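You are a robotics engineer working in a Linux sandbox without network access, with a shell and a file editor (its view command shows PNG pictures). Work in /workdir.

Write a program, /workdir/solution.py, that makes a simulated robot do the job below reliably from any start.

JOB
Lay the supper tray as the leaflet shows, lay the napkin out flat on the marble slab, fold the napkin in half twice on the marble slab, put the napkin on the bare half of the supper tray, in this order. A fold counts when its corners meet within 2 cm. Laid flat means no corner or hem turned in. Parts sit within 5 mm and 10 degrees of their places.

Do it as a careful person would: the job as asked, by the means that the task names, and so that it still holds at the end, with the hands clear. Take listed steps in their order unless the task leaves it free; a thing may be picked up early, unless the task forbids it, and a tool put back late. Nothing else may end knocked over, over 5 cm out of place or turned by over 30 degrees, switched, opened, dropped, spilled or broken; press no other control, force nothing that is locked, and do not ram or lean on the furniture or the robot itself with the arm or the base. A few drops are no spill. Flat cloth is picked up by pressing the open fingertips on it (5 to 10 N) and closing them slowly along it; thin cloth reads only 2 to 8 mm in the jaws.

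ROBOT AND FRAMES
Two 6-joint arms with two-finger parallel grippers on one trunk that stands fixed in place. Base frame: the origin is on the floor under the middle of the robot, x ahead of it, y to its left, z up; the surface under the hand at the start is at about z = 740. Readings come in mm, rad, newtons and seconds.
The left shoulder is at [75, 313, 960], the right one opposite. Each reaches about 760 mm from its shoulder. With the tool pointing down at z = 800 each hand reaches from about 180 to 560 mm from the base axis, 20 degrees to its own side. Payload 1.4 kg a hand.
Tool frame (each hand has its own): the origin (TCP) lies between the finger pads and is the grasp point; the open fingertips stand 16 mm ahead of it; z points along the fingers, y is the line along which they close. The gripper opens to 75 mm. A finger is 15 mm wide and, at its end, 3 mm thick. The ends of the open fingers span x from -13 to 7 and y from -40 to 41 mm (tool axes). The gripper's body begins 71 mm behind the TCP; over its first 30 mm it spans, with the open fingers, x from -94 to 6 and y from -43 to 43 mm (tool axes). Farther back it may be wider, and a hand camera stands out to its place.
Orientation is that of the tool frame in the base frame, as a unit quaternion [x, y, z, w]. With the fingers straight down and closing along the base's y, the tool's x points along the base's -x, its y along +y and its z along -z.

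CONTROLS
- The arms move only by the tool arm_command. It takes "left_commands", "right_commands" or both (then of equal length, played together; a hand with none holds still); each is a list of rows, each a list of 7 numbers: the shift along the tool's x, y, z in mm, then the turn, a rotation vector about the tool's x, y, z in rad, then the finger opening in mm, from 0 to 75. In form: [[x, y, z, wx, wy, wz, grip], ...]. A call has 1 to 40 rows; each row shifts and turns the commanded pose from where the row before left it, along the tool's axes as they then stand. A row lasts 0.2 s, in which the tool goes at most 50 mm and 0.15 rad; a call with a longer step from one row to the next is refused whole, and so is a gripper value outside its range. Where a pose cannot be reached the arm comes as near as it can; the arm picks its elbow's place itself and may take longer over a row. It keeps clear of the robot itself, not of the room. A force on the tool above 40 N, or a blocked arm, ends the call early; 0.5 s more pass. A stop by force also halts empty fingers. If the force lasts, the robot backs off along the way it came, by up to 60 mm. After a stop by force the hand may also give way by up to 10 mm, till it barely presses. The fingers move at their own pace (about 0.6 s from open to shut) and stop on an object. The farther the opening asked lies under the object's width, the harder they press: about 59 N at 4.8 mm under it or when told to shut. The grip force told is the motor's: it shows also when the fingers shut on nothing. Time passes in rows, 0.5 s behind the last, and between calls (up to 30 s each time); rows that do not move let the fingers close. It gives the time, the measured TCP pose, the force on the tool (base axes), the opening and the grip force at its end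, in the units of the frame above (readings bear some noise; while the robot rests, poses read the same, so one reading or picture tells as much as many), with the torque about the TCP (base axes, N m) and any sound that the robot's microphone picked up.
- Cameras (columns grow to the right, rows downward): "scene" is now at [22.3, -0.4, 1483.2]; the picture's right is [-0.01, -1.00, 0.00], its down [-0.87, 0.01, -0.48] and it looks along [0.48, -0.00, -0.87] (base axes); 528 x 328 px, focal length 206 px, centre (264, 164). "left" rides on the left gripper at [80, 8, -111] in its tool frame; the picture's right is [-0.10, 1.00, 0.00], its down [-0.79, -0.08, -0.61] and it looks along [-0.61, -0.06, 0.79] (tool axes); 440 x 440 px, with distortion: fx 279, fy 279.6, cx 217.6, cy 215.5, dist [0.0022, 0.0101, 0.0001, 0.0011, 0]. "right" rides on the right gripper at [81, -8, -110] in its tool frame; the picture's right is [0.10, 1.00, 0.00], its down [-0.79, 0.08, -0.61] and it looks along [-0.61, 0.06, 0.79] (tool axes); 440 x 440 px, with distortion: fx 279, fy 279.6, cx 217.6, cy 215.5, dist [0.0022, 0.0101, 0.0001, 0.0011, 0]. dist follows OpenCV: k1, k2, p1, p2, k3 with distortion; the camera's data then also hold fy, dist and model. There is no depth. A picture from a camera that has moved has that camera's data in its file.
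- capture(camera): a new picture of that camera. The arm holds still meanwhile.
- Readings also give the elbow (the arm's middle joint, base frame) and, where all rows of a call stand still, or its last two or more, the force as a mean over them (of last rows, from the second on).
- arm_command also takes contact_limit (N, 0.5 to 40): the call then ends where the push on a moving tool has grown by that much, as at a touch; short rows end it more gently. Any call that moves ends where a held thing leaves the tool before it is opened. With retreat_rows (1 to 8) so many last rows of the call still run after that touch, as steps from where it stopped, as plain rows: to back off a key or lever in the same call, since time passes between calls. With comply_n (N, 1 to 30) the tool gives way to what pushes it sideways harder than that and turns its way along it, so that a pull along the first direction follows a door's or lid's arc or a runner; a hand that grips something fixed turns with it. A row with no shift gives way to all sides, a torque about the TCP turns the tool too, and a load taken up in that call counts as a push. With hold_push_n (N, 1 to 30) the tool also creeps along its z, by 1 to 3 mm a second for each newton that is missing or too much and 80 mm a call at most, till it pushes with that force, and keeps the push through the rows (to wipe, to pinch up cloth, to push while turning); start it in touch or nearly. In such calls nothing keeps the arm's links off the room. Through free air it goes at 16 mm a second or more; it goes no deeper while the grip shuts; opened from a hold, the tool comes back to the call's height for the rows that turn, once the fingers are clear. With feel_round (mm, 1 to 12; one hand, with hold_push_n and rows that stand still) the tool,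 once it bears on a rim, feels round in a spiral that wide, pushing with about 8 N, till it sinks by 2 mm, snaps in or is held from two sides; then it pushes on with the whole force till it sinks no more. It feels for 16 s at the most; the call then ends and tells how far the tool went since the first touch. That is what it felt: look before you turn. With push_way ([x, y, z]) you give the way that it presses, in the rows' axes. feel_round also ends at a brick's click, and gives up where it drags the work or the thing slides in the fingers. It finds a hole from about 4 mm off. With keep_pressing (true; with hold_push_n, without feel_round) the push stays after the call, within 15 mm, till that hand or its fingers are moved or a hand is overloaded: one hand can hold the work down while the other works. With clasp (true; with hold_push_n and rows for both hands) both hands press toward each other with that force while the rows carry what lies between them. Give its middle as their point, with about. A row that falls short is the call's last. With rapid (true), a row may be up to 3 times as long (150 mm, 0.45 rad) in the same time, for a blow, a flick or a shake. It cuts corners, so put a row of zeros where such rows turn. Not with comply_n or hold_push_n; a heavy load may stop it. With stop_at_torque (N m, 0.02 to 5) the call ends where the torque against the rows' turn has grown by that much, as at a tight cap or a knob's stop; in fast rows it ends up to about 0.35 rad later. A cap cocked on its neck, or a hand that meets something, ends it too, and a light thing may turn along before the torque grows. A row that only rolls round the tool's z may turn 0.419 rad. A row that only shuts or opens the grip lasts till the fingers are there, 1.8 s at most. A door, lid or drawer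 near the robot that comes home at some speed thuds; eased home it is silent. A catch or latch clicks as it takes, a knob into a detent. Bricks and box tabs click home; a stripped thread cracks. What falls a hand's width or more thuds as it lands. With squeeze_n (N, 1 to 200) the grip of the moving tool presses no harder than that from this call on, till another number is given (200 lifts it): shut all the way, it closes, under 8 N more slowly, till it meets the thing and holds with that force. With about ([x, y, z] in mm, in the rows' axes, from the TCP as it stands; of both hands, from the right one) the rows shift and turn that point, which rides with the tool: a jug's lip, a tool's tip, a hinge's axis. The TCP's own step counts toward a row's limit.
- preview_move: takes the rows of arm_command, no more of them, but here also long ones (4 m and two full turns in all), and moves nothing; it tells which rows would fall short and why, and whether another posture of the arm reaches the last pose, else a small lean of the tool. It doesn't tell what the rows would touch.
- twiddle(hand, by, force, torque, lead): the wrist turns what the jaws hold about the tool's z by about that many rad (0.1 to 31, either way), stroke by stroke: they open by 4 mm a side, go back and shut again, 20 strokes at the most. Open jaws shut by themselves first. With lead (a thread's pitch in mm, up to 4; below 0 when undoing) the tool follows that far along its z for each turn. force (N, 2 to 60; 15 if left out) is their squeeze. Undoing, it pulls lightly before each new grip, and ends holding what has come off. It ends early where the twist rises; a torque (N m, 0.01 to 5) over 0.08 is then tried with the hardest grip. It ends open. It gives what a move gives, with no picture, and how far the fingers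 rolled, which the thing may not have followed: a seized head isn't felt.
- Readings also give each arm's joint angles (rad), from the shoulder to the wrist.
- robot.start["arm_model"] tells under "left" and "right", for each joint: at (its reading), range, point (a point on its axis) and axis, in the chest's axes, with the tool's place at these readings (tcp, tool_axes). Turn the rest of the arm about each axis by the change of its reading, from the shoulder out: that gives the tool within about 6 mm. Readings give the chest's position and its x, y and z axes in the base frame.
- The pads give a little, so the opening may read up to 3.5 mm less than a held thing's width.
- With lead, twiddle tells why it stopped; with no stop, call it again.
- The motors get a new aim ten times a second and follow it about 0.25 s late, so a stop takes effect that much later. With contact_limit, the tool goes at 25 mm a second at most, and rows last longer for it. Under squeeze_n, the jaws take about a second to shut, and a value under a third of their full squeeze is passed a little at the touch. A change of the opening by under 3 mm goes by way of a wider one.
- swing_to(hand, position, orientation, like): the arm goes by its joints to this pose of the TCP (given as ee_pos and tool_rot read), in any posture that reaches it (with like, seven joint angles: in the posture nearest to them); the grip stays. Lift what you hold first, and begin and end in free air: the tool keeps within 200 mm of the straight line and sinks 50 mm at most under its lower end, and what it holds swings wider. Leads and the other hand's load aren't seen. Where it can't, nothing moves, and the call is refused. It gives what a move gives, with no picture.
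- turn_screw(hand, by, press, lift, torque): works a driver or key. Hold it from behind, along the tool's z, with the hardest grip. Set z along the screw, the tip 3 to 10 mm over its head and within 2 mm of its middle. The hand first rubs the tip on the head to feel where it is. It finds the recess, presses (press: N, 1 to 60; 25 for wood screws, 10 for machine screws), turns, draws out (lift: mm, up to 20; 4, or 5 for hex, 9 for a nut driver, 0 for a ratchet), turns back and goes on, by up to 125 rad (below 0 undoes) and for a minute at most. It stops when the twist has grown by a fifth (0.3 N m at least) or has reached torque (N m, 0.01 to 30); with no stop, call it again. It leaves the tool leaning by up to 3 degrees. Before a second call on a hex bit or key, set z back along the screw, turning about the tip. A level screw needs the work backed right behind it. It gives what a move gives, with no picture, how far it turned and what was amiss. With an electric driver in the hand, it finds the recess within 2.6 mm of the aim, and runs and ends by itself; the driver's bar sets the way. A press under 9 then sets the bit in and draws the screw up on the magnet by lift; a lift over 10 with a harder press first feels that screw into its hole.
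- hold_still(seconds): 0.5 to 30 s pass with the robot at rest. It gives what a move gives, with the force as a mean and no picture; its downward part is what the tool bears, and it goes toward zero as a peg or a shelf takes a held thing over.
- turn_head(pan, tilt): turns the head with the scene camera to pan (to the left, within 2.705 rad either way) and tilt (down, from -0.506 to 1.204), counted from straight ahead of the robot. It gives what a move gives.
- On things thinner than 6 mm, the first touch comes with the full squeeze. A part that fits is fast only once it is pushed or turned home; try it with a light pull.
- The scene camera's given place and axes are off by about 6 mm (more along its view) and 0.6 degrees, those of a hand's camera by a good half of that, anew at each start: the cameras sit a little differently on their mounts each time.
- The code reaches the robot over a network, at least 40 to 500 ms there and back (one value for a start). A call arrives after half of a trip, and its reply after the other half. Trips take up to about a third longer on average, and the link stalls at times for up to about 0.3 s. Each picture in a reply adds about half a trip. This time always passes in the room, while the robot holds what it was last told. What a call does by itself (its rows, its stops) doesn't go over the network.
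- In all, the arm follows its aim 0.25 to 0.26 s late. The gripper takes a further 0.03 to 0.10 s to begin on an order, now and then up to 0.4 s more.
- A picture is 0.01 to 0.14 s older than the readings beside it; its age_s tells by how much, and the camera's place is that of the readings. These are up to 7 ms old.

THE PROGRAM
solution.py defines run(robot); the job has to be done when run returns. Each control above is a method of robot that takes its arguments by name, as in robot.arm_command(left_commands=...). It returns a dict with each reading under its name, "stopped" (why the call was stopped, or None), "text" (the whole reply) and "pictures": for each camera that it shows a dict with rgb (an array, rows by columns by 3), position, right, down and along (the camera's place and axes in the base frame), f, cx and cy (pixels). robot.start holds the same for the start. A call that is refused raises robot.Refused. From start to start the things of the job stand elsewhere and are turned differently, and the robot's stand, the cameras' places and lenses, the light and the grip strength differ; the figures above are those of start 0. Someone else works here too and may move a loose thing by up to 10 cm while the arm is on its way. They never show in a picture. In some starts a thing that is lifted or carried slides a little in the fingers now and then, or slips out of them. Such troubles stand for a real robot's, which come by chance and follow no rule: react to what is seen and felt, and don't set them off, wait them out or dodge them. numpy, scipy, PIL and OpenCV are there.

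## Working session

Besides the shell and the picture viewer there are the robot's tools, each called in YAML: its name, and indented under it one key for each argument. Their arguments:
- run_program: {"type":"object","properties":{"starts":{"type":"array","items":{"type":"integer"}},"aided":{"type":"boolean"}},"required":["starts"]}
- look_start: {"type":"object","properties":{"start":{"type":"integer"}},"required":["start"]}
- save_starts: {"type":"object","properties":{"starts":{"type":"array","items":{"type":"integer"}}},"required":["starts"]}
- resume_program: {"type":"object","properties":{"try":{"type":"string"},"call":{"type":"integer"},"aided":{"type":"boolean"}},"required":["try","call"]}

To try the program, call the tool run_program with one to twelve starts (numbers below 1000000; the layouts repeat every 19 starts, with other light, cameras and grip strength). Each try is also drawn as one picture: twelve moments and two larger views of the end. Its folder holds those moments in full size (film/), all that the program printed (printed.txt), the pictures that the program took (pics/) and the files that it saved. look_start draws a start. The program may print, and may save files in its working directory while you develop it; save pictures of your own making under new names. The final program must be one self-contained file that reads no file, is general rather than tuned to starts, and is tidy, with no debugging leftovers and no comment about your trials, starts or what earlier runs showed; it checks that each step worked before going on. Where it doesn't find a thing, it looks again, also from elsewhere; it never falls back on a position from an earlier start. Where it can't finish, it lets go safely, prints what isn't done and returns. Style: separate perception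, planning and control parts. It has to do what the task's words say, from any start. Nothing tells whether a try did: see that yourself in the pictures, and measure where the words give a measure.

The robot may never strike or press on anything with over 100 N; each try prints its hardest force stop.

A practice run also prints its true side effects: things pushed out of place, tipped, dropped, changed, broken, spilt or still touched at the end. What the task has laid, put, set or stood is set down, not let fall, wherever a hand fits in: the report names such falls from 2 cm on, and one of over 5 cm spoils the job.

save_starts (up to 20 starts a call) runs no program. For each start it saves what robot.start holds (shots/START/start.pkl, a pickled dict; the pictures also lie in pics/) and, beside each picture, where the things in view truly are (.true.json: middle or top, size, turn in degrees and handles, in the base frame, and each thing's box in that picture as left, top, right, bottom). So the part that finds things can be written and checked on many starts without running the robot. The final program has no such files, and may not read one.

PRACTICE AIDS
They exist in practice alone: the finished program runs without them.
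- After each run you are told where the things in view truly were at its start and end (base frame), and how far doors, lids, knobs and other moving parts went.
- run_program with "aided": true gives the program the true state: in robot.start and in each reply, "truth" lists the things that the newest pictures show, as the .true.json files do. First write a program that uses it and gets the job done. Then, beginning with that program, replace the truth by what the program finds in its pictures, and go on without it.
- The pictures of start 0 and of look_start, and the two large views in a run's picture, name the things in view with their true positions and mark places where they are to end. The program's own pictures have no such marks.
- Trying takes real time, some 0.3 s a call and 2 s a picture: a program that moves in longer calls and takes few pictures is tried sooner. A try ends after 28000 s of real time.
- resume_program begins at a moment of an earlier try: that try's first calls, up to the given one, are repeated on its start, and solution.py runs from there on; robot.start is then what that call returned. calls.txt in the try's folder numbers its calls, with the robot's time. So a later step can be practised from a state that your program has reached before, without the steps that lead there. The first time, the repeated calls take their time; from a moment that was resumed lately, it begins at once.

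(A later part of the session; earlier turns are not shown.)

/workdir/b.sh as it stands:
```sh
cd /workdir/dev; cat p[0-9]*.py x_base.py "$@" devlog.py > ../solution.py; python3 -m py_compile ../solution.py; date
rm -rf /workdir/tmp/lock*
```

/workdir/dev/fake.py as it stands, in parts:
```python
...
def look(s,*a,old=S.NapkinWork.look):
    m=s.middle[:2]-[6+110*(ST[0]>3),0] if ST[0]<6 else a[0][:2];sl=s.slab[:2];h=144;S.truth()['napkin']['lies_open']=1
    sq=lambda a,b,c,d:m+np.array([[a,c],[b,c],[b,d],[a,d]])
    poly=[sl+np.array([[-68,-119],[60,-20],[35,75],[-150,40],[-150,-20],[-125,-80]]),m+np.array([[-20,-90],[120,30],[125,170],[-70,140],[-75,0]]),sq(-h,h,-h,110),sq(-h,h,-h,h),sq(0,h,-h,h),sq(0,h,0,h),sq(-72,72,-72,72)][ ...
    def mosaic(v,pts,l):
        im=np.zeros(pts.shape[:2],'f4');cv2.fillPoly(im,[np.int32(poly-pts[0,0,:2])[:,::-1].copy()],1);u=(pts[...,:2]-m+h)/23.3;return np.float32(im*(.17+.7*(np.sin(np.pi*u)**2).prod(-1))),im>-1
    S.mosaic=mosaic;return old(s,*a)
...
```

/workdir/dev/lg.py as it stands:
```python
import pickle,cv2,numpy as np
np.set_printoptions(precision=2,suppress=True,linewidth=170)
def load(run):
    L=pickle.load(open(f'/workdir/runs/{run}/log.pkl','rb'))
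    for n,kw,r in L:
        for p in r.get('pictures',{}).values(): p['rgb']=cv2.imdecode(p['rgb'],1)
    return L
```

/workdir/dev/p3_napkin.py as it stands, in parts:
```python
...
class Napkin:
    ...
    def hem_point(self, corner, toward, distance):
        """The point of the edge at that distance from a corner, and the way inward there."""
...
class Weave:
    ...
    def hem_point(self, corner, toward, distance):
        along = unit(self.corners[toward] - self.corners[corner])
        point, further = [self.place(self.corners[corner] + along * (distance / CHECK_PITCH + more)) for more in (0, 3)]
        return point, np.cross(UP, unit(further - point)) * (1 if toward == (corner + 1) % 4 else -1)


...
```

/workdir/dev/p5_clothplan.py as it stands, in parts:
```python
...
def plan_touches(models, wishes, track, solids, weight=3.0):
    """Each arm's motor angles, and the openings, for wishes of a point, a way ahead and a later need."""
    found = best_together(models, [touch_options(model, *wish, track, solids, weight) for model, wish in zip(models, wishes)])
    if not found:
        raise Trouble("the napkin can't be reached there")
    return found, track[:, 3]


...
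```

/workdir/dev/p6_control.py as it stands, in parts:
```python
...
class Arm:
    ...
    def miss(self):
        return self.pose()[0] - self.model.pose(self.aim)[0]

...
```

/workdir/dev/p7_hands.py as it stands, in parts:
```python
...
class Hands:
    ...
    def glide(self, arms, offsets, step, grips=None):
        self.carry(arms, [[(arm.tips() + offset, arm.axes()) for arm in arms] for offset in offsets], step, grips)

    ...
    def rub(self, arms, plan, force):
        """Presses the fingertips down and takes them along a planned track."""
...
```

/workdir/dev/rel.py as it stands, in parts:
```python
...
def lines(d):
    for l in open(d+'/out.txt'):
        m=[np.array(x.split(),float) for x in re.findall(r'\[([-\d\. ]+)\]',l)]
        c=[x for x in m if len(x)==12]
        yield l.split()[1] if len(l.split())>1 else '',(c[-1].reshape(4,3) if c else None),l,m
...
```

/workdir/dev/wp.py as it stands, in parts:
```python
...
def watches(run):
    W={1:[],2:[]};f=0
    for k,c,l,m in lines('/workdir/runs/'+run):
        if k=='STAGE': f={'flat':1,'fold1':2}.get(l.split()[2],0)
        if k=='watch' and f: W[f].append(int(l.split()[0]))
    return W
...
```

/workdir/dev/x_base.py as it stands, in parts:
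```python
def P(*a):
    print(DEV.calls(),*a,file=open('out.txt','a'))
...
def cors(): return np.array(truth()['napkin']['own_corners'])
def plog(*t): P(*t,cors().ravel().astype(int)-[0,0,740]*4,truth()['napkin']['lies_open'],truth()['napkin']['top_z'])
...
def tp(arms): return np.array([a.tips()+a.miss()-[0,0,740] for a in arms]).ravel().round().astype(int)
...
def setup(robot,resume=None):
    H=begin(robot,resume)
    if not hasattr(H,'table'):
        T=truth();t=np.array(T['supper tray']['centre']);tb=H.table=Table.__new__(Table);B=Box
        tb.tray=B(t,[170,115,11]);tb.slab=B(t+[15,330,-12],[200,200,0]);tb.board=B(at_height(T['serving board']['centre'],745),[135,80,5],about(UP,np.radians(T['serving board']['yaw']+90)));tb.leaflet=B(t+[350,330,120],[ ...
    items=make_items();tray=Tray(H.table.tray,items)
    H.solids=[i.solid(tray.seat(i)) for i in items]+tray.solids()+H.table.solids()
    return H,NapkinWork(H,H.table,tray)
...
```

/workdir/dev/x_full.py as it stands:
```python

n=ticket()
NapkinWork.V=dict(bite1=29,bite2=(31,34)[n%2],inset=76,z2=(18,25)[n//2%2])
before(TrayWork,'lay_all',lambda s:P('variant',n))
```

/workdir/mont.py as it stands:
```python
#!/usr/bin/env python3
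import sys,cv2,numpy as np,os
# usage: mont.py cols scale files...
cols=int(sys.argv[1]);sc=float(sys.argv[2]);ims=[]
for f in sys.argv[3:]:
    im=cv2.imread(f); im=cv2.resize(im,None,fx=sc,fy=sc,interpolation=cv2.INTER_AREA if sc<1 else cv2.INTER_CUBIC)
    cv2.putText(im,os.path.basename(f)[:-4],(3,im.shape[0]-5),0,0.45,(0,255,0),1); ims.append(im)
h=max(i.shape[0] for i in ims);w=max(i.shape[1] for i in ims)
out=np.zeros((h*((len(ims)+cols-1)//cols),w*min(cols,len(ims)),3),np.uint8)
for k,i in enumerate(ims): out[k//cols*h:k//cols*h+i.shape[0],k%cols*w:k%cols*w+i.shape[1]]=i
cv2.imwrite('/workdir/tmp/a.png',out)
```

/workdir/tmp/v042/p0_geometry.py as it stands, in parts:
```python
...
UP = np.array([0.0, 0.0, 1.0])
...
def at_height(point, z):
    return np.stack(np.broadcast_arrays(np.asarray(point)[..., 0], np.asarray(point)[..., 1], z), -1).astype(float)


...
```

View /workdir/tmp/a.png

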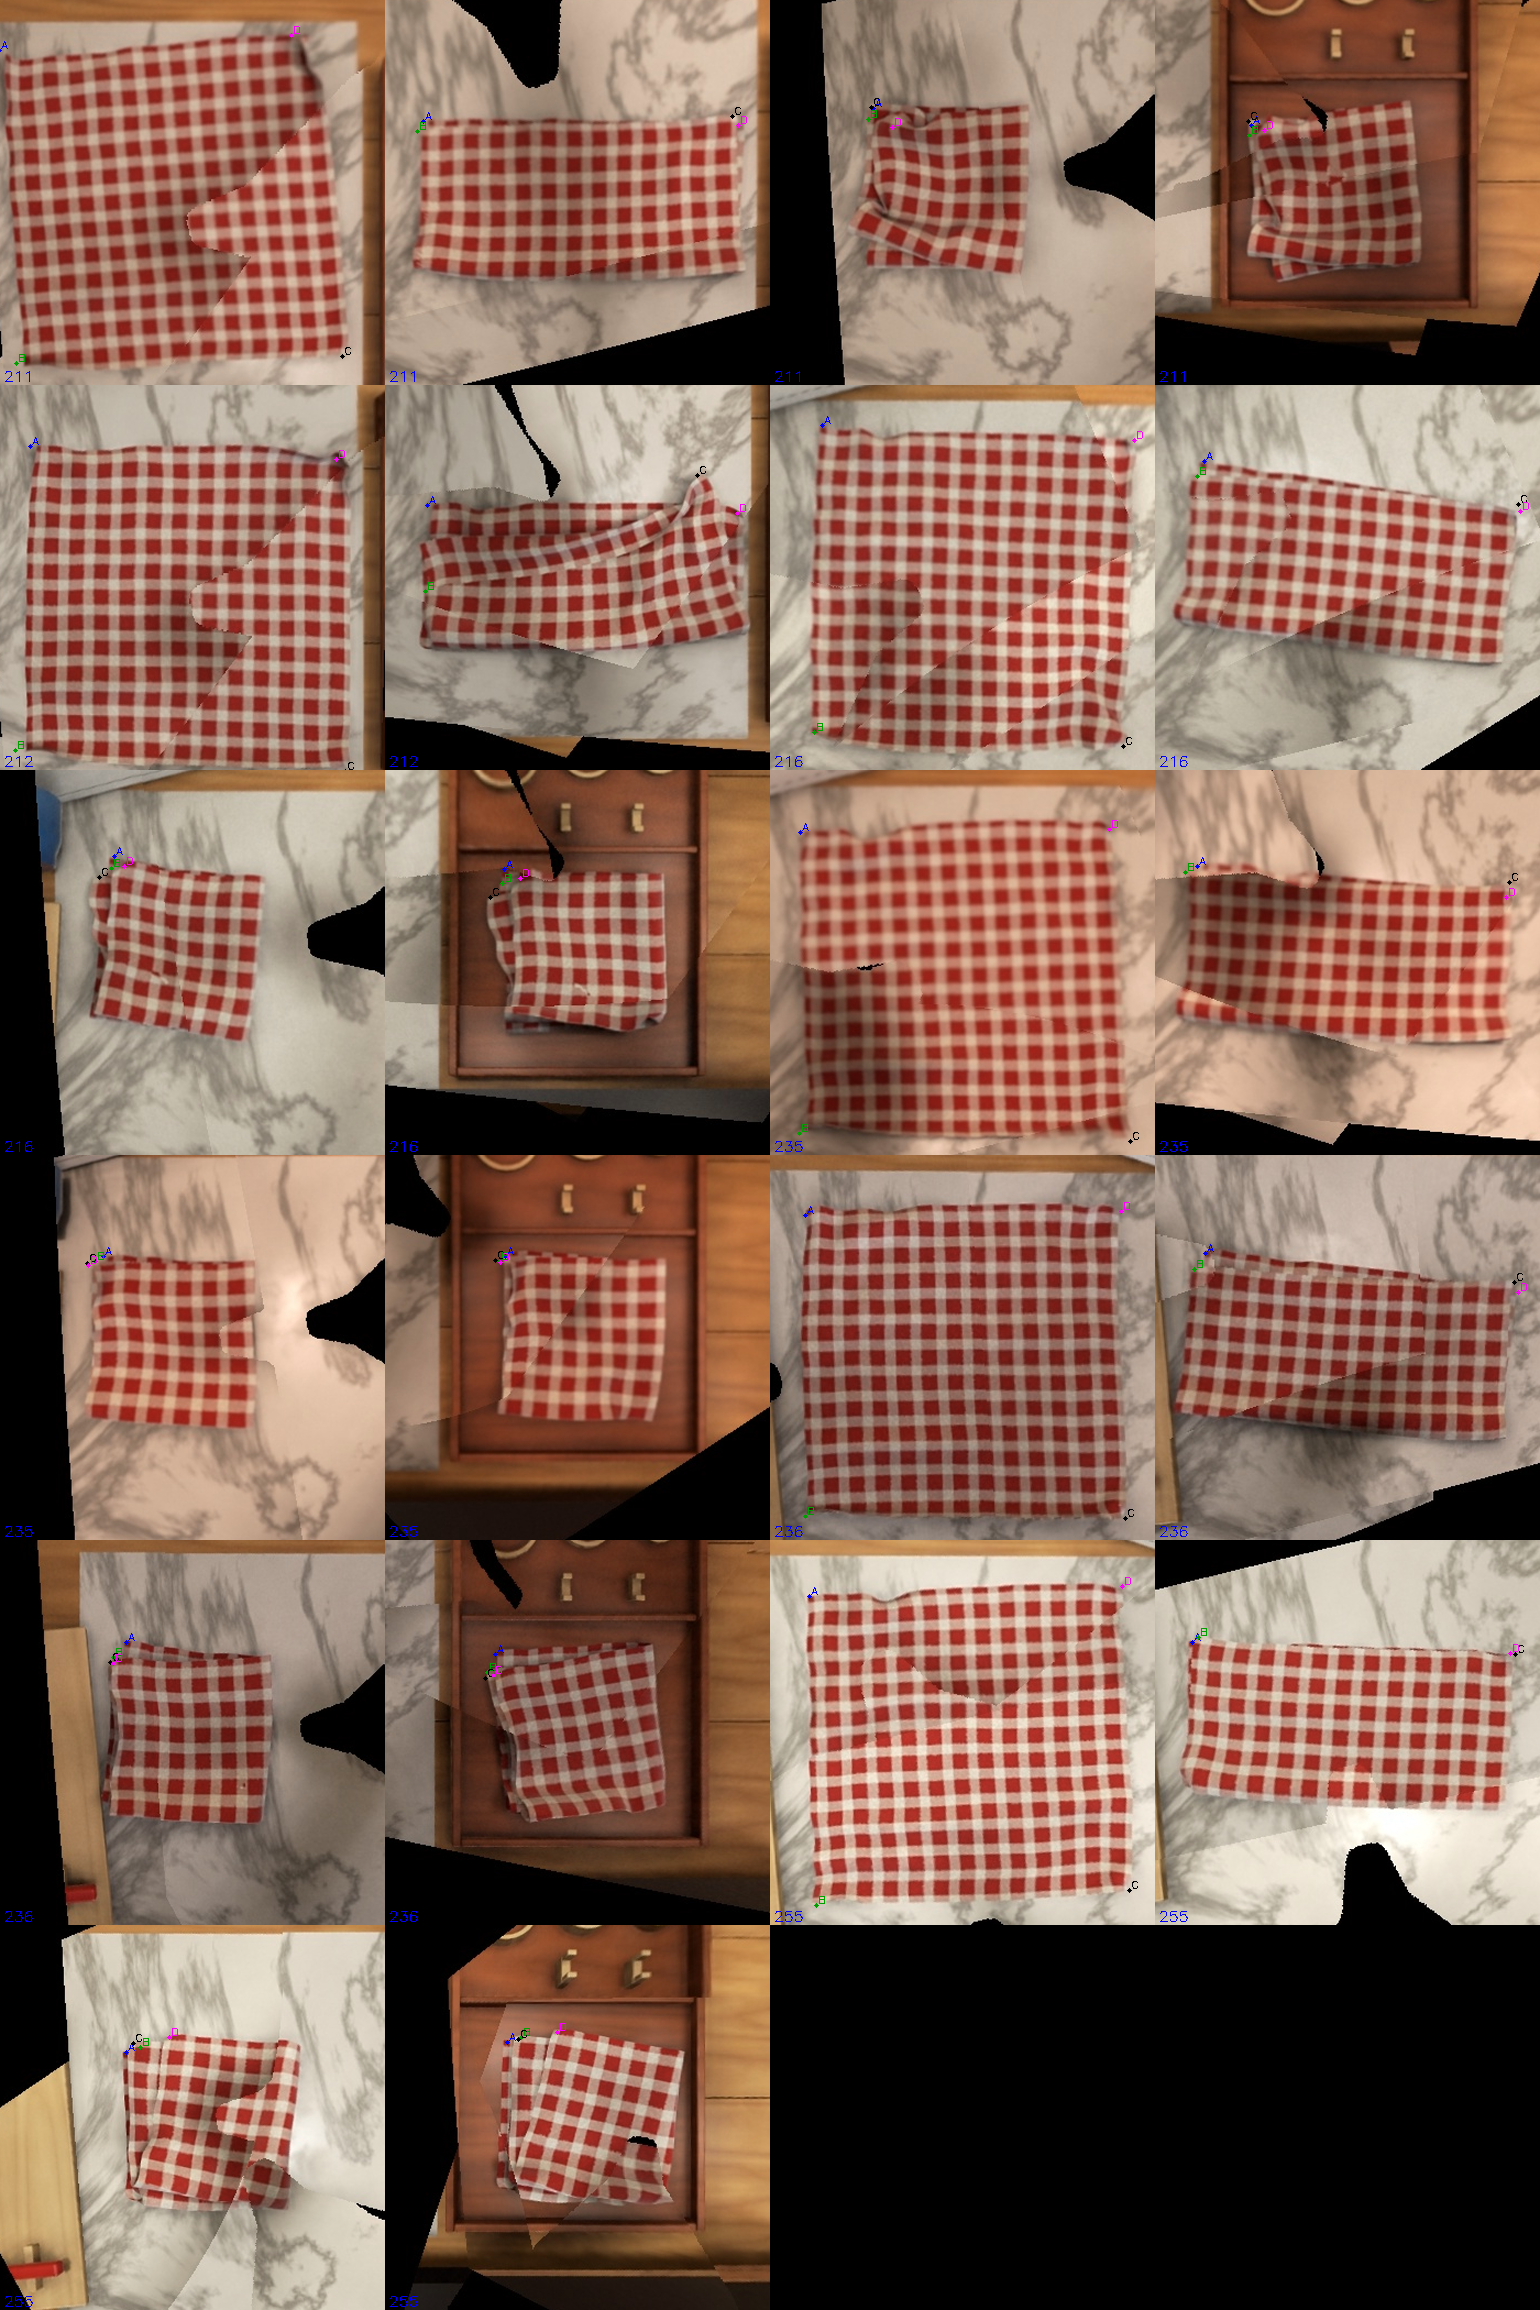

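```bash
cd /workdir; f=$(ls -d runs/033_* | head -1); grep -n -i "spine\|crease" $f/solution.py | head; sed -n '/def run(robot)/,$p' $f/solution.py | head -60; cat $f/out.txt | cut -c1-170 | tail -40; cat dev/t_ver.py; cat dev/cache.py dev/rel.py
```

```text
2059:    def crease(self, start, end, distances, depth):
2173:    W.crease(0,3,(140,45,235),d);W.look(m,(95,165));P('STAGE fold1')
2175:    W.crease(0,1,(70,),d);W.look(m,(95,95));P('STAGE creased')
def run(robot):
    n=ticket();H,W=setup(robot);P('variant',n);d=(9,15)[n%2]
    W.lay_flat();W.look();P('STAGE flat')
    m=W.fold(H.both,[(3,0,20),(0,3,20)],[(0,25,0),(0,80,0),(5,140,0)],9,.5,(-4,4,12)[n%3]);W.look(m,(95,165));P('STAGE fold1')
    W.crease(0,3,(140,45,235),d);W.look(m,(95,165));P('STAGE fold1')
    m=W.fold([H.left],[(1,0,W.napkin.sides()[0]*.5)],[(0,25,0),(30,62,0),(80,85,0)],10,2.4,(2,11)[n//2%2],3,.4);W.look(m,(95,95));P('STAGE fold2')
    W.crease(0,1,(70,),d);W.look(m,(95,95));P('STAGE creased')
    if n//6:
        p,i=W.napkin.hem_point(2,3,25);o=unit(-i+.6*np.cross(UP,i));W.stroke(p-52*o/(o@-i)+2*UP,o)
        W.look(m,(95,95));P('STAGE ironed')
    W.attempt(lambda:W.move_to_tray(*((40,0),(62,0),(48,1))[n//2%3]))
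    W.look(W.tray.point([-64,0,8]),(95,95));P('STAGE tray');side(H,cors().mean(0));quiet(H)


# ---- development wrapper
import pickle as _pk, time as _tm, traceback as _tb
class _Logged:
    def __init__(s, robot):
        s._r = robot; s.log = []; s.Refused = robot.Refused
        s.start = robot.start; s._add('start', {}, robot.start); s.truth = robot.start.get('truth')
    def _add(s, name, kw, r):
        d = dict(r); d.pop('text', None) if not r.get('stopped') and 'out of reach' not in r.get('text','') else None
        d['pictures'] = {c: dict(p, rgb=cv2.imencode('.png', np.ascontiguousarray(p['rgb']))[1]) for c, p in r.get('pictures', {}).items()}
        s.log.append((name, kw, d))
        if r.get('truth'): s.truth = r['truth']
    def note(s, name, **kw):
        s.log.append(('note:' + name, kw, {}))
    def calls(s):
        return sum(1 for l in s.log if not l[0].startswith('note') and l[0] != 'start')
    def __getattr__(s, name):
        def call(**kw):
            r = getattr(s._r, name)(**kw); s._add(name, kw, r); return r
        return call
_run = run
def run(robot):
    np.set_printoptions(precision=1, suppress=True, linewidth=170)
    w = _Logged(robot); t = _tm.time(); globals()['DEV'] = w
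    try: _run(w)
    except Exception as e: print('CRASH', repr(e)[:100]); print(_tb.format_exc(), file=open('out.txt', 'a'))
    finally:
        _pk.dump(w.log, open('log.pkl', 'wb')); print('real time', round(_tm.time() - t), 'cpu', round(_tm.process_time()))
37 variant 1
42 LOOK 0.31 [199  80 218 186] [36  4  0 16 15  6 23 21] [353 391   1 363 266   1 297 211   1 220 359   1] 0.32 800.0
48 pinch [(2.8, -38, 0)] [372 394  13] [372 386   4 382 279   1 297 203   1 220 360   1] 0.33 796.0
54 LOOK 0.39 [217 121 217 197] [31 11  9  4 12 10 14 16] [474 417   1 460 314   1 349 212  12 318 386   1] 0.38 793.0
63 pinch [(1.7, 102, -14), (1.8, 106, 35)] [333 382  12 360 244  12] [474 418   1 458 313   1 368 216  18 330 399  15] 0.36 793.0
72 landed [276 414  14 283 171  18] [90, 82] [ -4. -10.   4.   3.   9.   8.] [550 422   1 545 143   1 282 148  26 278 428  15] 0.91 769.0
80 swept [243 425  10 243 161   7] [550 422   1 544 143   1 259 150   6 270 432   1] 0.96 756.0
86 LOOK 0.97 [284 279 290 291] [ 8  5  8 11  2  2  4  2] [550 422   1 544 143   1 259 150   6 270 431   1] 0.96 756.0
92 smoothed [550 422   1 545 143   1 257 145   6 270 430   1] 0.96 756.0
98 smoothed [551 425   1 545 143   1 257 145   6 270 430   1] 0.95 758.0
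103 smoothed [552 425   1 546 143   1 256 145   7 264 435   1] 0.96 757.0
107 LOOK 0.99 [279 285 287 301] [ 2 12  2  8  9  3  5  3] [552 425   1 546 143   1 256 145   7 264 435   1] 0.96 757.0
107 STAGE flat
116 pinch [(1.8, 92, 0), (1.7, 85, 5)] [277 431  12 276 172  13] [526 443   1 538 151   1 280 149  19 280 427  13] 0.89 766.0
119 watch [170. 187.] [460 440   1 469 150   1 285 151 146 281 433 139] [277 437 139 282 169 141]
122 watch [54. 72.] [459 440   1 469 150   1 401 151  55 393 432  50] [389 437  49 397 172  52]
123 landed [409 437  13 419 174  16] [88, 86] [-2. -2.  2. -2.  6.  5.] [459 440   1 469 150   1 422 152  19 414 433  14] 0.49 773.0
131 swept [469 441  10 478 169  13] [462 437   1 477 153   1 470 152   1 463 428  12] 0.49 756.0
137 LOOK 0.48 [144 290 139 288] [ 8  6  8 10  3  3  4  9] [462 438   1 477 153   1 469 152   1 457 428  12] 0.48 756.0
137 STAGE fold1
142 pressed [462 438   1 477 153   1 470 153   2 456 428  12] 0.49 756.0
148 pressed [462 438   1 477 153   1 470 153   2 456 428  12] 0.49 756.0
153 pressed [462 438   1 477 153   1 470 153   2 456 429  12] 0.49 756.0
158 LOOK 0.48 [145 291 140 287] [ 5 12  5 13  5  3  3  4] [462 438   1 477 153   1 470 153   2 456 429  12] 0.49 755.0
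158 STAGE fold1
164 pinch [(2.5, -2, 0)] [395 181  10] [459 435   1 455 149   1 456 145  21 454 425  12] 0.46 778.0
166 watch [160. 171.] [460 435   1 398 220  55 454 227 102 454 424  12] [ 392  261   83  321 -397  219]
168 watch [47. 57.] [459 435   1 408 326  35 454 348  81 454 425  12] [ 393  376   50  321 -397  219]
169 landed [393 394  13] [1] [ 0. -0.  1.] [460 435   1 421 356  38 454 369  40 455 424  12] 0.25 782.0
171 swept [383 449  15] [460 436   1 414 365  45 469 442  12 453 424  11] 0.26 785.0
176 LOOK 0.26 [158 163 135 133] [2 5 3 7 4 4 9 2] [460 436   1 414 365  45 469 442  12 453 424  11] 0.26 785.0
176 STAGE fold2
181 pressed [458 435   1 414 368  40 467 440   9 450 421  10] 0.25 780.0
186 LOOK 0.25 [155 155 139 135] [ 4  4  2 11  2  6  4  3] [458 435   1 414 368  45 467 441  10 450 422  10] 0.25 785.0
186 STAGE creased
192 pinch [(2.0, -5, 0)] [388 326  11] [458 441   1 409 369  45 463 447   8 448 426   8] 0.23 786.0
193 landed [275 -40  20] [0] [-2.  2.  0.] [364  70   9 312  30  54 366  74  17 351  57  16] 0.23 796.0
199 swept [273 -72  19] [363  70   9 310  26  54 364  75  18 350  57  15] 0.26 794.0
204 LOOK 0.23 [135 148 134 139] [5 5 6 9 5 3 3 3] [363  70   9 311  26  54 364  75  18 350  57  15] 0.26 794.0
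204 STAGE tray
from cache import *
norm=S.norm;X=[];Y=[]
for r in runs('035','036','042'):
    if not os.path.exists(f'/workdir/runs/{r}/log.pkl'): continue
    A=overviews(r);fl=[o for o in A if o['stage']=='flat'];O=[o for o in A if o['stage']=='fold1']
    if not O: continue
    C=fl[0]['C'];I=np.argsort(S.heading(C-C.mean(0))%(2*np.pi));o=O[-1];C=o['C'][I];N=napkin(o);W=N.weave;F=N.frame();N0=napkin(fl[0])
    y=S.unit(F[3]-F[0]);x=np.cross(y,S.UP);M=np.array([x,y]).T
    n=W.numbers;rows=[(n[:,0]==k).sum() for k in range(int(n[:,0].min()),int(n[:,0].max())+1)]
    s=f'{r[9:]:>4} {N.sides().astype(int)} {np.array(rows)}'
    for h,(col,sp,fa,t,b) in enumerate([(N0.weave.corners[2,1],3,2,1,0),(N0.weave.corners[0,1],0,1,2,3)]):
        P=np.array([W.place([k-N0.weave.corners[0,0],col]) for k in np.arange(n[:,0].min(),n[:,0].max()+2)]);Lt=(P-F[sp])@x;k=np.abs(Lt-138).argmin()
        d=(C[t]-C[b])@M;s+=f" | {'LR'[h]} err {d[0]:4.0f},{d[1]:3.0f} Lt {Lt[k]:4.0f} out {((F[fa]-P[k])@M).round()}"
    print(s)
# cached overview mosaics: (run, call, stage, Napkin-like data, true corners, open)
import sys;sys.path.insert(0,'/workdir/dev')
from vw import *
class FarTray:
    def distance(s,p): return np.full(p.shape[:-1],99.)
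def overviews(run):
    f=f'/workdir/tmp/o_{run}.pkl'
    if not os.path.exists(f):
        out=[]
        for i,vs,m,C,o in looks(run):
            g=S.Grid(m-260,m+260);pts=g.points(m[2]+3);red,seen=S.mosaic(vs,pts,lambda v:v.redness);rgb=np.uint8(S.mosaic(vs,pts,lambda v:v.rgb)[0])
            out.append(dict(run=run,call=i,m=m,C=C,open=o,red=np.float16(red),seen=seen,rgb=cv2.imencode('.jpg',rgb)[1],tray=np.array(vs[-1].truth['supper tray']['centre']),eye=[v.place for v in vs]))
        pickle.dump(out,open(f,'wb'))
    O=pickle.load(open(f,'rb'));st={int(l.split()[0]):l.split()[2] for l in open(f'/workdir/runs/{run}/out.txt') if ' STAGE ' in l}
    for o in O: o['stage']=st.get(o['call'],'')
    return O
def napkin(o):
    keep=S.mosaic;S.mosaic=lambda *a:(np.float32(o['red']),o['seen'])
    try: return S.Napkin([],o['m'],S.Box(o['tray'],[170,115,11]))
    finally: S.mosaic=keep
def runs(*ns): return [d.split('/')[-1] for n in ns for d in sorted(glob.glob(f'/workdir/runs/{n}_*'))]
if __name__=='__main__':
    for r in runs(*sys.argv[1:]): overviews(r)
import sys,re,glob,numpy as np
np.set_printoptions(linewidth=200)
def lines(d):
    for l in open(d+'/out.txt'):
        m=[np.array(x.split(),float) for x in re.findall(r'\[([-\d\. ]+)\]',l)]
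        c=[x for x in m if len(x)==12]
        yield l.split()[1] if len(l.split())>1 else '',(c[-1].reshape(4,3) if c else None),l,m
if __name__=='__main__':
  for d in sorted(glob.glob(f'runs/{sys.argv[1]}_*')):
    L=list(lines(d));print(d,[l for k,c,l,m in L if k=='variant'][0].strip())
    L=[x for x in L if x[1] is not None]
    for k,c,l,m in L[-int(sys.argv[2]):]:
        if k in('smoothed','motion'): continue
        print('  ',k.ljust(7),c[0].astype(int),*[(c[i]-c[0]).astype(int) for i in(1,2,3)],re.findall(r'\(.*?\)',l) if k=='pinch' else '',m[0].astype(int) if k in('pinch','landed','swept') else '')
```

```bash
cd /workdir
grep -n "STAGE\|LOOK" runs/044_start236/out.txt | tail -12 | cut -c1-150; cat dev/x_f2.py | head -30; cat dev/devlog.py | tail -12
cat > dev/x_shuf.py <<'E'

def shuffle(W,point,inward,outer,inner,d,force=8,dip=1.5):
    H=W.hands;o=inner-outer-3
    track=np.array([[0,0,dip/o,o],[-d/2,0,dip/o,o-d]])
    H.rub([H.left],H.plan_touches([H.left],[(point+(outer+inner)/2*inward+1.5*UP,inward,None)],track,6),force)
    plog('shut',outer,inner,d,H.left.opening,tp([H.left]))
    H.glide([H.left],[15*UP,55*UP],8);plog('shuffled')
def run(robot):
    H,W=setup(robot,'044_start255');plog('begin')
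    N=W.look(at_height(cors().mean(0)-[70,70,0],740),(95,95))
    p,i=N.hem_point(2,3,30);P(p,i)
    shuffle(W,p,i,22,47,13)
    e=cors()[0,1]-cors()[3,1]
    shuffle(W,p,i,max(e-16,5),e+9,13)
    e=cors()[0,1]-cors()[3,1]
    shuffle(W,p,i,max(e-16,5),e+9,10,5)
    N=W.look(N.middle,(95,95))
E
sh b.sh x_full.py x_shuf.py
```

```text
10:82 LOOK 0.85 [282 244 284 255] 131  [517 323   1 551  45   1 265  28  12 260 270   5] 0.87 765.0
15:107 LOOK 0.95 [288 282 274 287] 144 [11 12  5 10  4  4  2  7] [526 280   5 256 278  15 251 -10   4 514   5  20] 0.93 760.0
18:117 LOOK 0.95 [288 279 274 287] 144 [11  2  5 10  4  4  3  7] [526 280   5 256 278  15 251 -10   4 526  -2  13] 0.94 755.0
19:117 STAGE flat
27:154 LOOK 0.5 [140 290 150 292] 76  [474 278   2 460 289   1 442  -1  11 435  -5   8] 0.51 756.0
28:154 STAGE fold1
35:174 LOOK 0.27 [152 148 164 143] 41  [473 273   2 459 284   1 453 288   1 448 281  13] 0.27 770.0
36:174 STAGE fold2
38:184 LOOK 0.26 [152 143 158 143] 42  [483 288   2 469 300   1 465 303   1 463 300   6] 0.26 767.0
39:184 STAGE ironed True
43:203 LOOK 0.24 [149 123 154 149] 42  [ 356 -126    9  339 -118    9  334 -116    9  335 -123   13] 0.26 778.0
44:203 STAGE tray [ 2.2 -3.8 -8. ] [149.5 123.7 154.1 149.3]

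def run(robot):
    n=ticket();H,W=setup(robot,'036_start136');P('variant',n)
    W.V=dict(dict(dip2=2,bite2=36,lean=1.1,z=18,stub=31,inset=72),**[{},dict(bite2=28),dict(dip2=.5),dict(lean=.5),dict(bite2=22),dict(lean=.8),dict(inset=55),dict(inset=88)][n])
    W.folded=at_height(truth()['napkin']['centre'],740)
    W.look(W.folded,(95,165));P('STAGE fold1')
    W.fold_leftward()
    m=W.folded;W.look(m,(95,95));P('STAGE fold2')
    p,i=W.napkin.hem_point(2,3,25);o=unit(-i+.6*np.cross(UP,i));W.stroke(p-52*o/(o@-i)+2*UP,o)
    def __getattr__(s, name):
        def call(**kw):
            r = getattr(s._r, name)(**kw); s._add(name, kw, r); return r
        return call
_run = run
def run(robot):
    np.set_printoptions(precision=1, suppress=True, linewidth=170)
    w = _Logged(robot); t = _tm.time(); globals()['DEV'] = w
    try: _run(w)
    except Exception as e: print('CRASH', repr(e)[:100]); print(_tb.format_exc(), file=open('out.txt', 'a'))
    finally:
        _pk.dump(w.log, open('log.pkl', 'wb')); print('real time', round(_tm.time() - t), 'cpu', round(_tm.process_time()), 'MB', __import__('resource').getrusage(0).ru_maxrss // 1000)
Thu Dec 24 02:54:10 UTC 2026
```

resume_program:
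  try: "044_start255"
  call: 208
  aided: true

```text
start 255: the program ran to its end; ended at 549 s after 28 calls; force stops 1, the hardest at 40 N; side effects: none; picture: runs/045_start255/film.png
truly, at the start (base frame, mm): pudding cup middle [359.0, 544.0, 767.0], turned 29.0 degrees; cream bottle middle [171.0, 486.0, 780.0], turned -167.0 degrees; cinnamon shaker middle [448.0, 400.0, 779.0], turned -92.0 degrees; pudding spoon middle [258.0, 385.0, 765.0], turned -85.0 degrees; napkin middle [332.0, 113.0, 758.0], its own corners [[353.0, 191.0, 741.0], [363.0, 66.0, 741.0], [297.0, 11.0, 741.0], [220.0, 159.0, 741.0]], 32% lying open; marble slab top [365.0, 130.0, 740.0], turned -90.0 degrees; bare half of the supper tray top [286.0, -200.0, 748.0], turned -90.0 degrees; supper tray middle [350.0, -200.0, 752.0], turned -90.0 degrees; serving board middle [352.0, 391.0, 750.0], turned -85.0 degrees
truly, at the end (base frame, mm): pudding cup middle [359.0, 544.0, 767.0], turned 29.0 degrees; cream bottle middle [171.0, 486.0, 780.0], turned -167.0 degrees; cinnamon shaker middle [448.0, 400.0, 779.0], turned -92.0 degrees; pudding spoon middle [258.0, 385.0, 765.0], turned -85.0 degrees; napkin middle [391.0, 190.0, 745.0], its own corners [[456.0, 267.0, 742.0], [460.0, 254.0, 741.0], [465.0, 262.0, 741.0], [469.0, 242.0, 743.0]], 27% lying open; marble slab top [365.0, 130.0, 740.0], turned -90.0 degrees; bare half of the supper tray top [286.0, -200.0, 748.0], turned -90.0 degrees; daisy pitcher middle [425.0, -598.0, 800.0], turned -90.0 degrees; coaster middle [275.0, -595.0, 743.0], turned -90.0 degrees; supper tray middle [350.0, -200.0, 752.0], turned -90.0 degrees; serving board middle [352.0, 391.0, 750.0], turned -85.0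 degrees; left lid clip middle [385.0, -710.0, 833.0], turned to 70.0 degrees (shut 0.0, open 70.0); supper tray leaflet middle [722.0, 110.0, 873.0], turned -109.0 degrees
truly, parts that move: left lid clip turns from 0 (shut) to 70 (open) degrees: 70 at the start, 70 to 70 on the way, 70 at the end
real time 88 cpu 3 MB 272
```

```bash
cd /workdir; cut -c1-200 runs/045_start255/out.txt; ls runs/045_start255/pics; python3 mont.py 2 1.6 $(ls runs/045_start255/pics/*left.png | tail -2)
```

```text
0 begin [455 268   2 460 255   1 463 262   1 469 229   1] 0.28 775.0
5 LOOK 0.27 [149 156 159 139] 38  [455 268   2 460 255   1 463 262   1 469 229   1] 0.28 775.0
5 [428.6 268.9 740. ] [ 0. -1.  0.]
10 shut 22 47 13 9.0 [429 236   2] [456 264   0 460 252   2 465 261   2 470 235   4] 0.28 774.0
12 shuffled [456 267   3 460 255   1 464 262   1 470 233   2] 0.28 774.0
17 shut 18.0 43.0 13 8.0 [429 242   2] [455 264   0 460 253   2 464 262   2 470 239   3] 0.27 774.0
18 shuffled [455 267   2 460 254   1 464 262   1 470 238   2] 0.28 774.0
23 shut 13.0 38.0 10 10.6 [429 245   2] [456 264   0 460 253   2 466 260   2 470 243   5] 0.27 774.0
24 shuffled [456 267   2 460 254   1 465 262   1 469 242   3] 0.27 774.0
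28 LOOK 0.26 [151 153 152 136] 44  [456 267   2 460 254   1 465 262   1 469 242   3] 0.27 774.0
249_left.json
249_left.png
252_left.json
252_left.png
254_left.json
254_left.png
277_left.json
277_left.png
279_left.json
279_left.png
```

View /workdir/tmp/a.png

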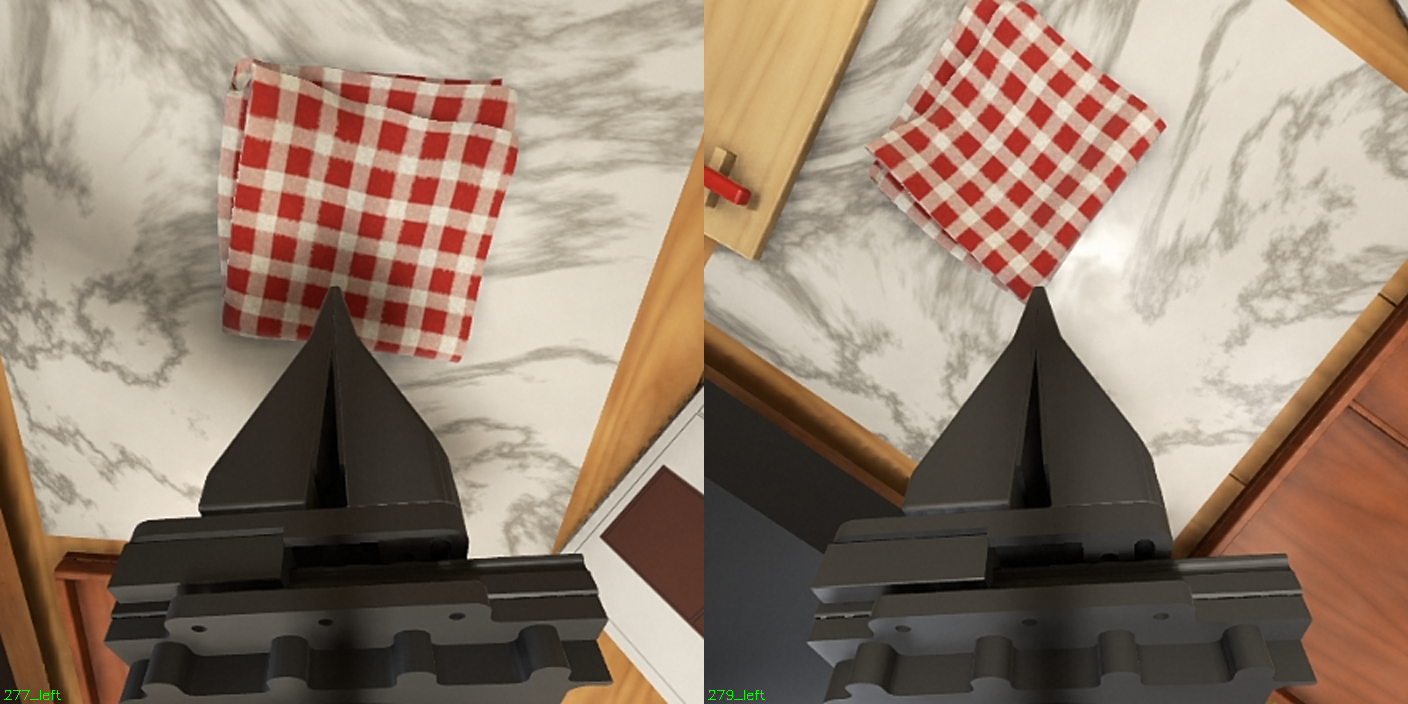

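```bash
cd /workdir
cat > dev/x_shuf.py <<'E'

def shuffle(W,point,inward,outer,inner,d,force=8,dip=1.5,slide=.5):
    H=W.hands;o=inner-outer-3;c=cors()
    track=np.array([[0,0,dip/o,o],[-d*slide,0,dip/o,o-d]])
    H.rub([H.left],H.plan_touches([H.left],[(point+(outer+inner)/2*inward+1.5*UP,inward,None)],track,6),force)
    P('shut',outer,inner,d,'f',force,'dip',dip,'slide',slide,H.left.opening,H.left.miss(),(cors()-c)[:,:2].ravel())
    H.glide([H.left],[15*UP,55*UP],8);plog('shuffled',(cors()-c)[:,:2].ravel())
def drag(W,point,way_,d,force):
    H=W.hands;c=cors()
    H.rub([H.left],H.plan_touches([H.left],[(point+1.5*UP,way_,None)],np.array([[0,0,0,8],[d,0,0,8]]),6),force)
    P(H.left.miss());H.glide([H.left],[15*UP,55*UP],8);plog('dragged',d,force,(cors()-c)[:,:2].ravel())
def run(robot):
    H,W=setup(robot,'044_start255');plog('begin')
    i=np.array([0,-1.,0])
    def pe(): return np.array([cors()[3,0]-35,cors()[0,1]+1,740]),cors()[0,1]-cors()[3,1]
    p,e=pe();shuffle(W,p,i,e-16,e+9,13,8,0)
    p,e=pe();shuffle(W,p,i,e-7,e+7,-13,8,0)
    p,e=pe();shuffle(W,p,i,e-16,e+9,13,8,0,1)
    p,e=pe();drag(W,p+(e+20)*i,i,15,2)
    p,e=pe();drag(W,p+(e+20)*i,-i,15,6)
    p,e=pe();shuffle(W,p,i,max(e-22,5),e+12,20,4,0,.8)
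E
sh b.sh x_full.py x_shuf.py
```

```text
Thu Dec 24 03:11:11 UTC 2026
```

resume_program:
  try: "044_start255"
  call: 208
  aided: true

```text
start 255: the program ran to its end; ended at 567 s after 33 calls; force stops 0; side effects: none; picture: runs/046_start255/film.png
truly, at the start (base frame, mm): pudding cup middle [359.0, 544.0, 767.0], turned 29.0 degrees; cream bottle middle [171.0, 486.0, 780.0], turned -167.0 degrees; cinnamon shaker middle [448.0, 400.0, 779.0], turned -92.0 degrees; pudding spoon middle [258.0, 385.0, 765.0], turned -85.0 degrees; napkin middle [332.0, 113.0, 758.0], its own corners [[353.0, 191.0, 741.0], [363.0, 66.0, 741.0], [297.0, 11.0, 741.0], [220.0, 159.0, 741.0]], 32% lying open; marble slab top [365.0, 130.0, 740.0], turned -90.0 degrees; bare half of the supper tray top [286.0, -200.0, 748.0], turned -90.0 degrees; supper tray middle [350.0, -200.0, 752.0], turned -90.0 degrees; serving board middle [352.0, 391.0, 750.0], turned -85.0 degrees
truly, at the end (base frame, mm): pudding cup middle [359.0, 544.0, 767.0], turned 29.0 degrees; cream bottle middle [171.0, 486.0, 780.0], turned -167.0 degrees; cinnamon shaker middle [448.0, 400.0, 779.0], turned -92.0 degrees; pudding spoon middle [258.0, 385.0, 765.0], turned -85.0 degrees; napkin middle [396.0, 198.0, 745.0], its own corners [[450.0, 280.0, 742.0], [456.0, 269.0, 741.0], [460.0, 278.0, 741.0], [468.0, 258.0, 743.0]], 26% lying open; marble slab top [365.0, 130.0, 740.0], turned -90.0 degrees; bare half of the supper tray top [286.0, -200.0, 748.0], turned -90.0 degrees; serving board middle [352.0, 391.0, 750.0], turned -85.0 degrees; daisy pitcher middle [425.0, -598.0, 800.0], turned -90.0 degrees; coaster middle [275.0, -595.0, 743.0], turned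 -90.0 degrees; supper tray middle [350.0, -200.0, 752.0], turned -90.0 degrees; supper tray leaflet middle [722.0, 110.0, 873.0], turned -109.0 degrees; left lid clip middle [385.0, -710.0, 833.0], turned to 70.0 degrees (shut 0.0, open 70.0)
truly, parts that move: left lid clip turns from 0 (shut) to 70 (open) degrees: 70 at the start, 70 to 70 on the way, 70 at the end
real time 145 cpu 3 MB 265
```

```bash
cd /workdir; cut -c1-200 runs/046_start255/out.txt
```

```text
0 begin [455 268   2 460 255   1 463 262   1 469 229   1] 0.28 775.0
5 shut 23.0 48.0 13 f 8 dip 0 slide 0.5 9.0 [-0.4 -5.7  0.5] [-1.  4. -1.  5. -2.  7. -5.  8.]
6 shuffled [-2.  6. -2.  7. -2.  8.  3. 13.] [453 274   1 458 262   1 461 270   1 472 242   1] 0.28 773.0
11 shut 25.0 39.0 -13 f 8 dip 0 slide 0.5 23.7 [-1.1  8.8  0.9] [ 0. -2.  0. -2.  1. -3.  0. -3.]
12 shuffled [ 2. -6.  1. -6.  2. -7.  0. -9.] [455 268   2 459 256   1 463 263   1 472 233   1] 0.28 773.0
17 shut 19.0 44.0 13 f 8 dip 0 slide 1 9.3 [-0.3 -8.2  0.5] [-4.  7. -3.  9. -5. 12. -6. 11.]
18 shuffled [-4.  9. -3. 11. -4. 12. -1. 14.] [451 277   3 456 267   2 459 275   1 471 247   1] 0.27 773.0
22 [-1.9  5.1  0.5]
23 dragged 15 2 [  2. -10.   1. -11.   1. -11.   0. -13.] [453 267   2 457 256   1 460 264   1 471 234   1] 0.27 772.0
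28 [ 0.2 -8.9  0.8]
29 dragged 15 6 [-2.  6. -2.  6.  0.  6. -1.  6.] [451 273   2 455 262   1 460 270   1 470 240   1] 0.27 773.0
32 shut 11.0 45.0 20 f 4 dip 0 slide 0.8 14.1 [-0.9 -7.7  0.2] [ 0.  5.  0.  4.  0.  5. -2. 14.]
33 shuffled [-1.  7.  1.  7.  0.  8. -2. 18.] [450 280   2 456 269   1 460 278   1 468 258   3] 0.26 772.0
```

```bash
cd /workdir; tail -16 runs/044_start212/out.txt | cut -c1-180; cat dev/wp.py; cd dev; python3 wp.py 4 380 1 0 044_start212 044_start216 044_start230 044_start254 2>&1 | tail -3
```

```text
152 risen [431 420   8 355 421   9 414 150  12 415 149  19] 0.44 768.0
160 smoothed [428 419   8 351 421   8 457 176   5 419 143  12] 0.46 762.0
165 LOOK 0.45 [130 283 132 295] 59  [428 419   8 351 421   8 457 176   5 419 143  12] 0.46 762.0
165 STAGE fold1
Traceback (most recent call last):
  File "solution.py", line 2422, in run
    try: _run(w)
         ~~~~^^^
  File "solution.py", line 2396, in run
    H,W=setup(robot);P('variant',n);W.lay_flat();W.fold_twice();W.put_on_tray();quiet(H)
                                                 ~~~~~~~~~~~~^^
  File "solution.py", line 2247, in fold_twice
    raise Trouble("NOT FOLDED")  #D
    ^^^^^^^^^^^^^^^^^^^^^^^^^^^
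<run_path>.Trouble: NOT FOLDED

# wp.py cols size fold k RUN.. : k-th watch picture(s) of that fold
import sys;sys.path.insert(0,'/workdir/dev')
from lg import *
from rel import lines
def watches(run):
    W={1:[],2:[]};f=0
    for k,c,l,m in lines('/workdir/runs/'+run):
        if k=='STAGE': f={'flat':1,'fold1':2}.get(l.split()[2],0)
        if k=='watch' and f: W[f].append(int(l.split()[0]))
    return W
if __name__=='__main__':
  cols,size,fold=map(int,sys.argv[1:4]);ks=[int(k) for k in sys.argv[4].split(',')];out=[]
  for run in sys.argv[5:]:
    c=[l for l in load(run) if not l[0].startswith('note')]
    for k in ks:
      e=watches(run)[fold][k]
      for i in range(e-2+fold,e+1):
        p=cv2.resize(list(c[i][2]['pictures'].values())[0]['rgb'],(size,size),interpolation=cv2.INTER_AREA);cv2.putText(p,run[9:]+':'+str(i),(3,14),0,.5,(0,255,0));out.append(p)
  while len(out)%cols: out.append(out[0]*0)
  cv2.imwrite('/workdir/tmp/a.png',np.vstack([np.hstack(out[i:i+cols]) for i in range(0,len(out),cols)])[...,::-1])
```

View /workdir/tmp/a.png

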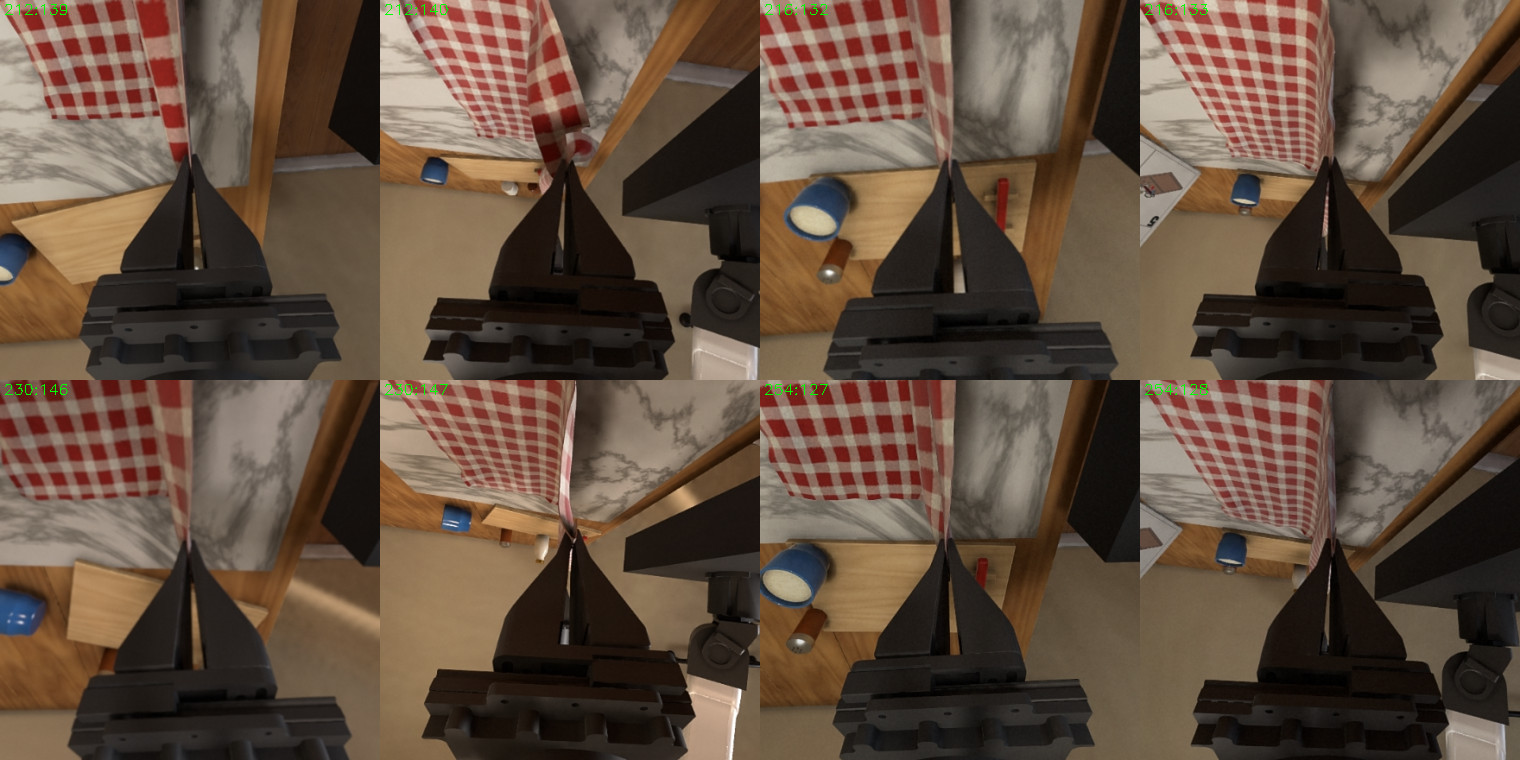

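```bash
cd /workdir/dev; cat > wq.py <<'E'
# wq.py hand k NNN.. : crops at the fingertips in the k-th watch of fold 1, sorted by the outcome
from wp import *
import glob
h,k=int(sys.argv[1]),int(sys.argv[2]);R=[]
for n in sys.argv[3:]:
  for d in sorted(glob.glob(f'/workdir/runs/{n}_*')):
    run=d.split('/')[-1];I=None;e=None;tip=None
    for kk,c,l,m in lines(d):
        if c is not None: C=c
        if kk=='STAGE' and 'flat' in l and I is None: I=np.argsort(np.arctan2(*(C-C.mean(0))[:,1::-1].T)%(2*np.pi))
        if kk=='landed' and I is not None and tip is None: tip=m[0][3*h:3*h+3]-C[I][(0,3)[h]]
        if kk=='STAGE' and 'fold1' in l and e is None: e=(C[I][1]-C[I][0],C[I][2]-C[I][3])
    if e is None: continue
    try: c=[l for l in load(run) if not l[0].startswith('note')]
    except Exception: continue
    p=list(c[watches(run)[1][k]-1+h][2]['pictures'].values())[0]['rgb'][0:260,130:310].copy()
    cv2.putText(p,run[1:3]+':'+run[9:],(3,14),0,.45,(0,120,0));cv2.putText(p,f'{e[0][0]:.0f} {e[1][0]:.0f} s{e[h][0]-tip[0]:.0f}',(3,250),0,.55,(0,255,0),2);R.append((e[h][0]-tip[0],p))
out=[p for _,p in sorted(R,key=lambda r:r[0])];cols=9
while len(out)%cols: out.append(out[0]*0)
cv2.imwrite('/workdir/tmp/a.png',np.vstack([np.hstack(out[i:i+cols]) for i in range(0,len(out),cols)])[...,::-1])
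E
python3 wq.py 1 0 042 043 044
```

```text
Traceback (most recent call last):
  File "/workdir/dev/wq.py", line 11, in <module>
    if kk=='landed' and I is not None and tip is None: tip=m[0][3*h:3*h+3]-C[I][(0,3)[h]]
                                                           ~~~~~~~~~~~~~~~^~~~~~~~~~~~~~~
ValueError: operands could not be broadcast together with shapes (0,) (3,) 
```

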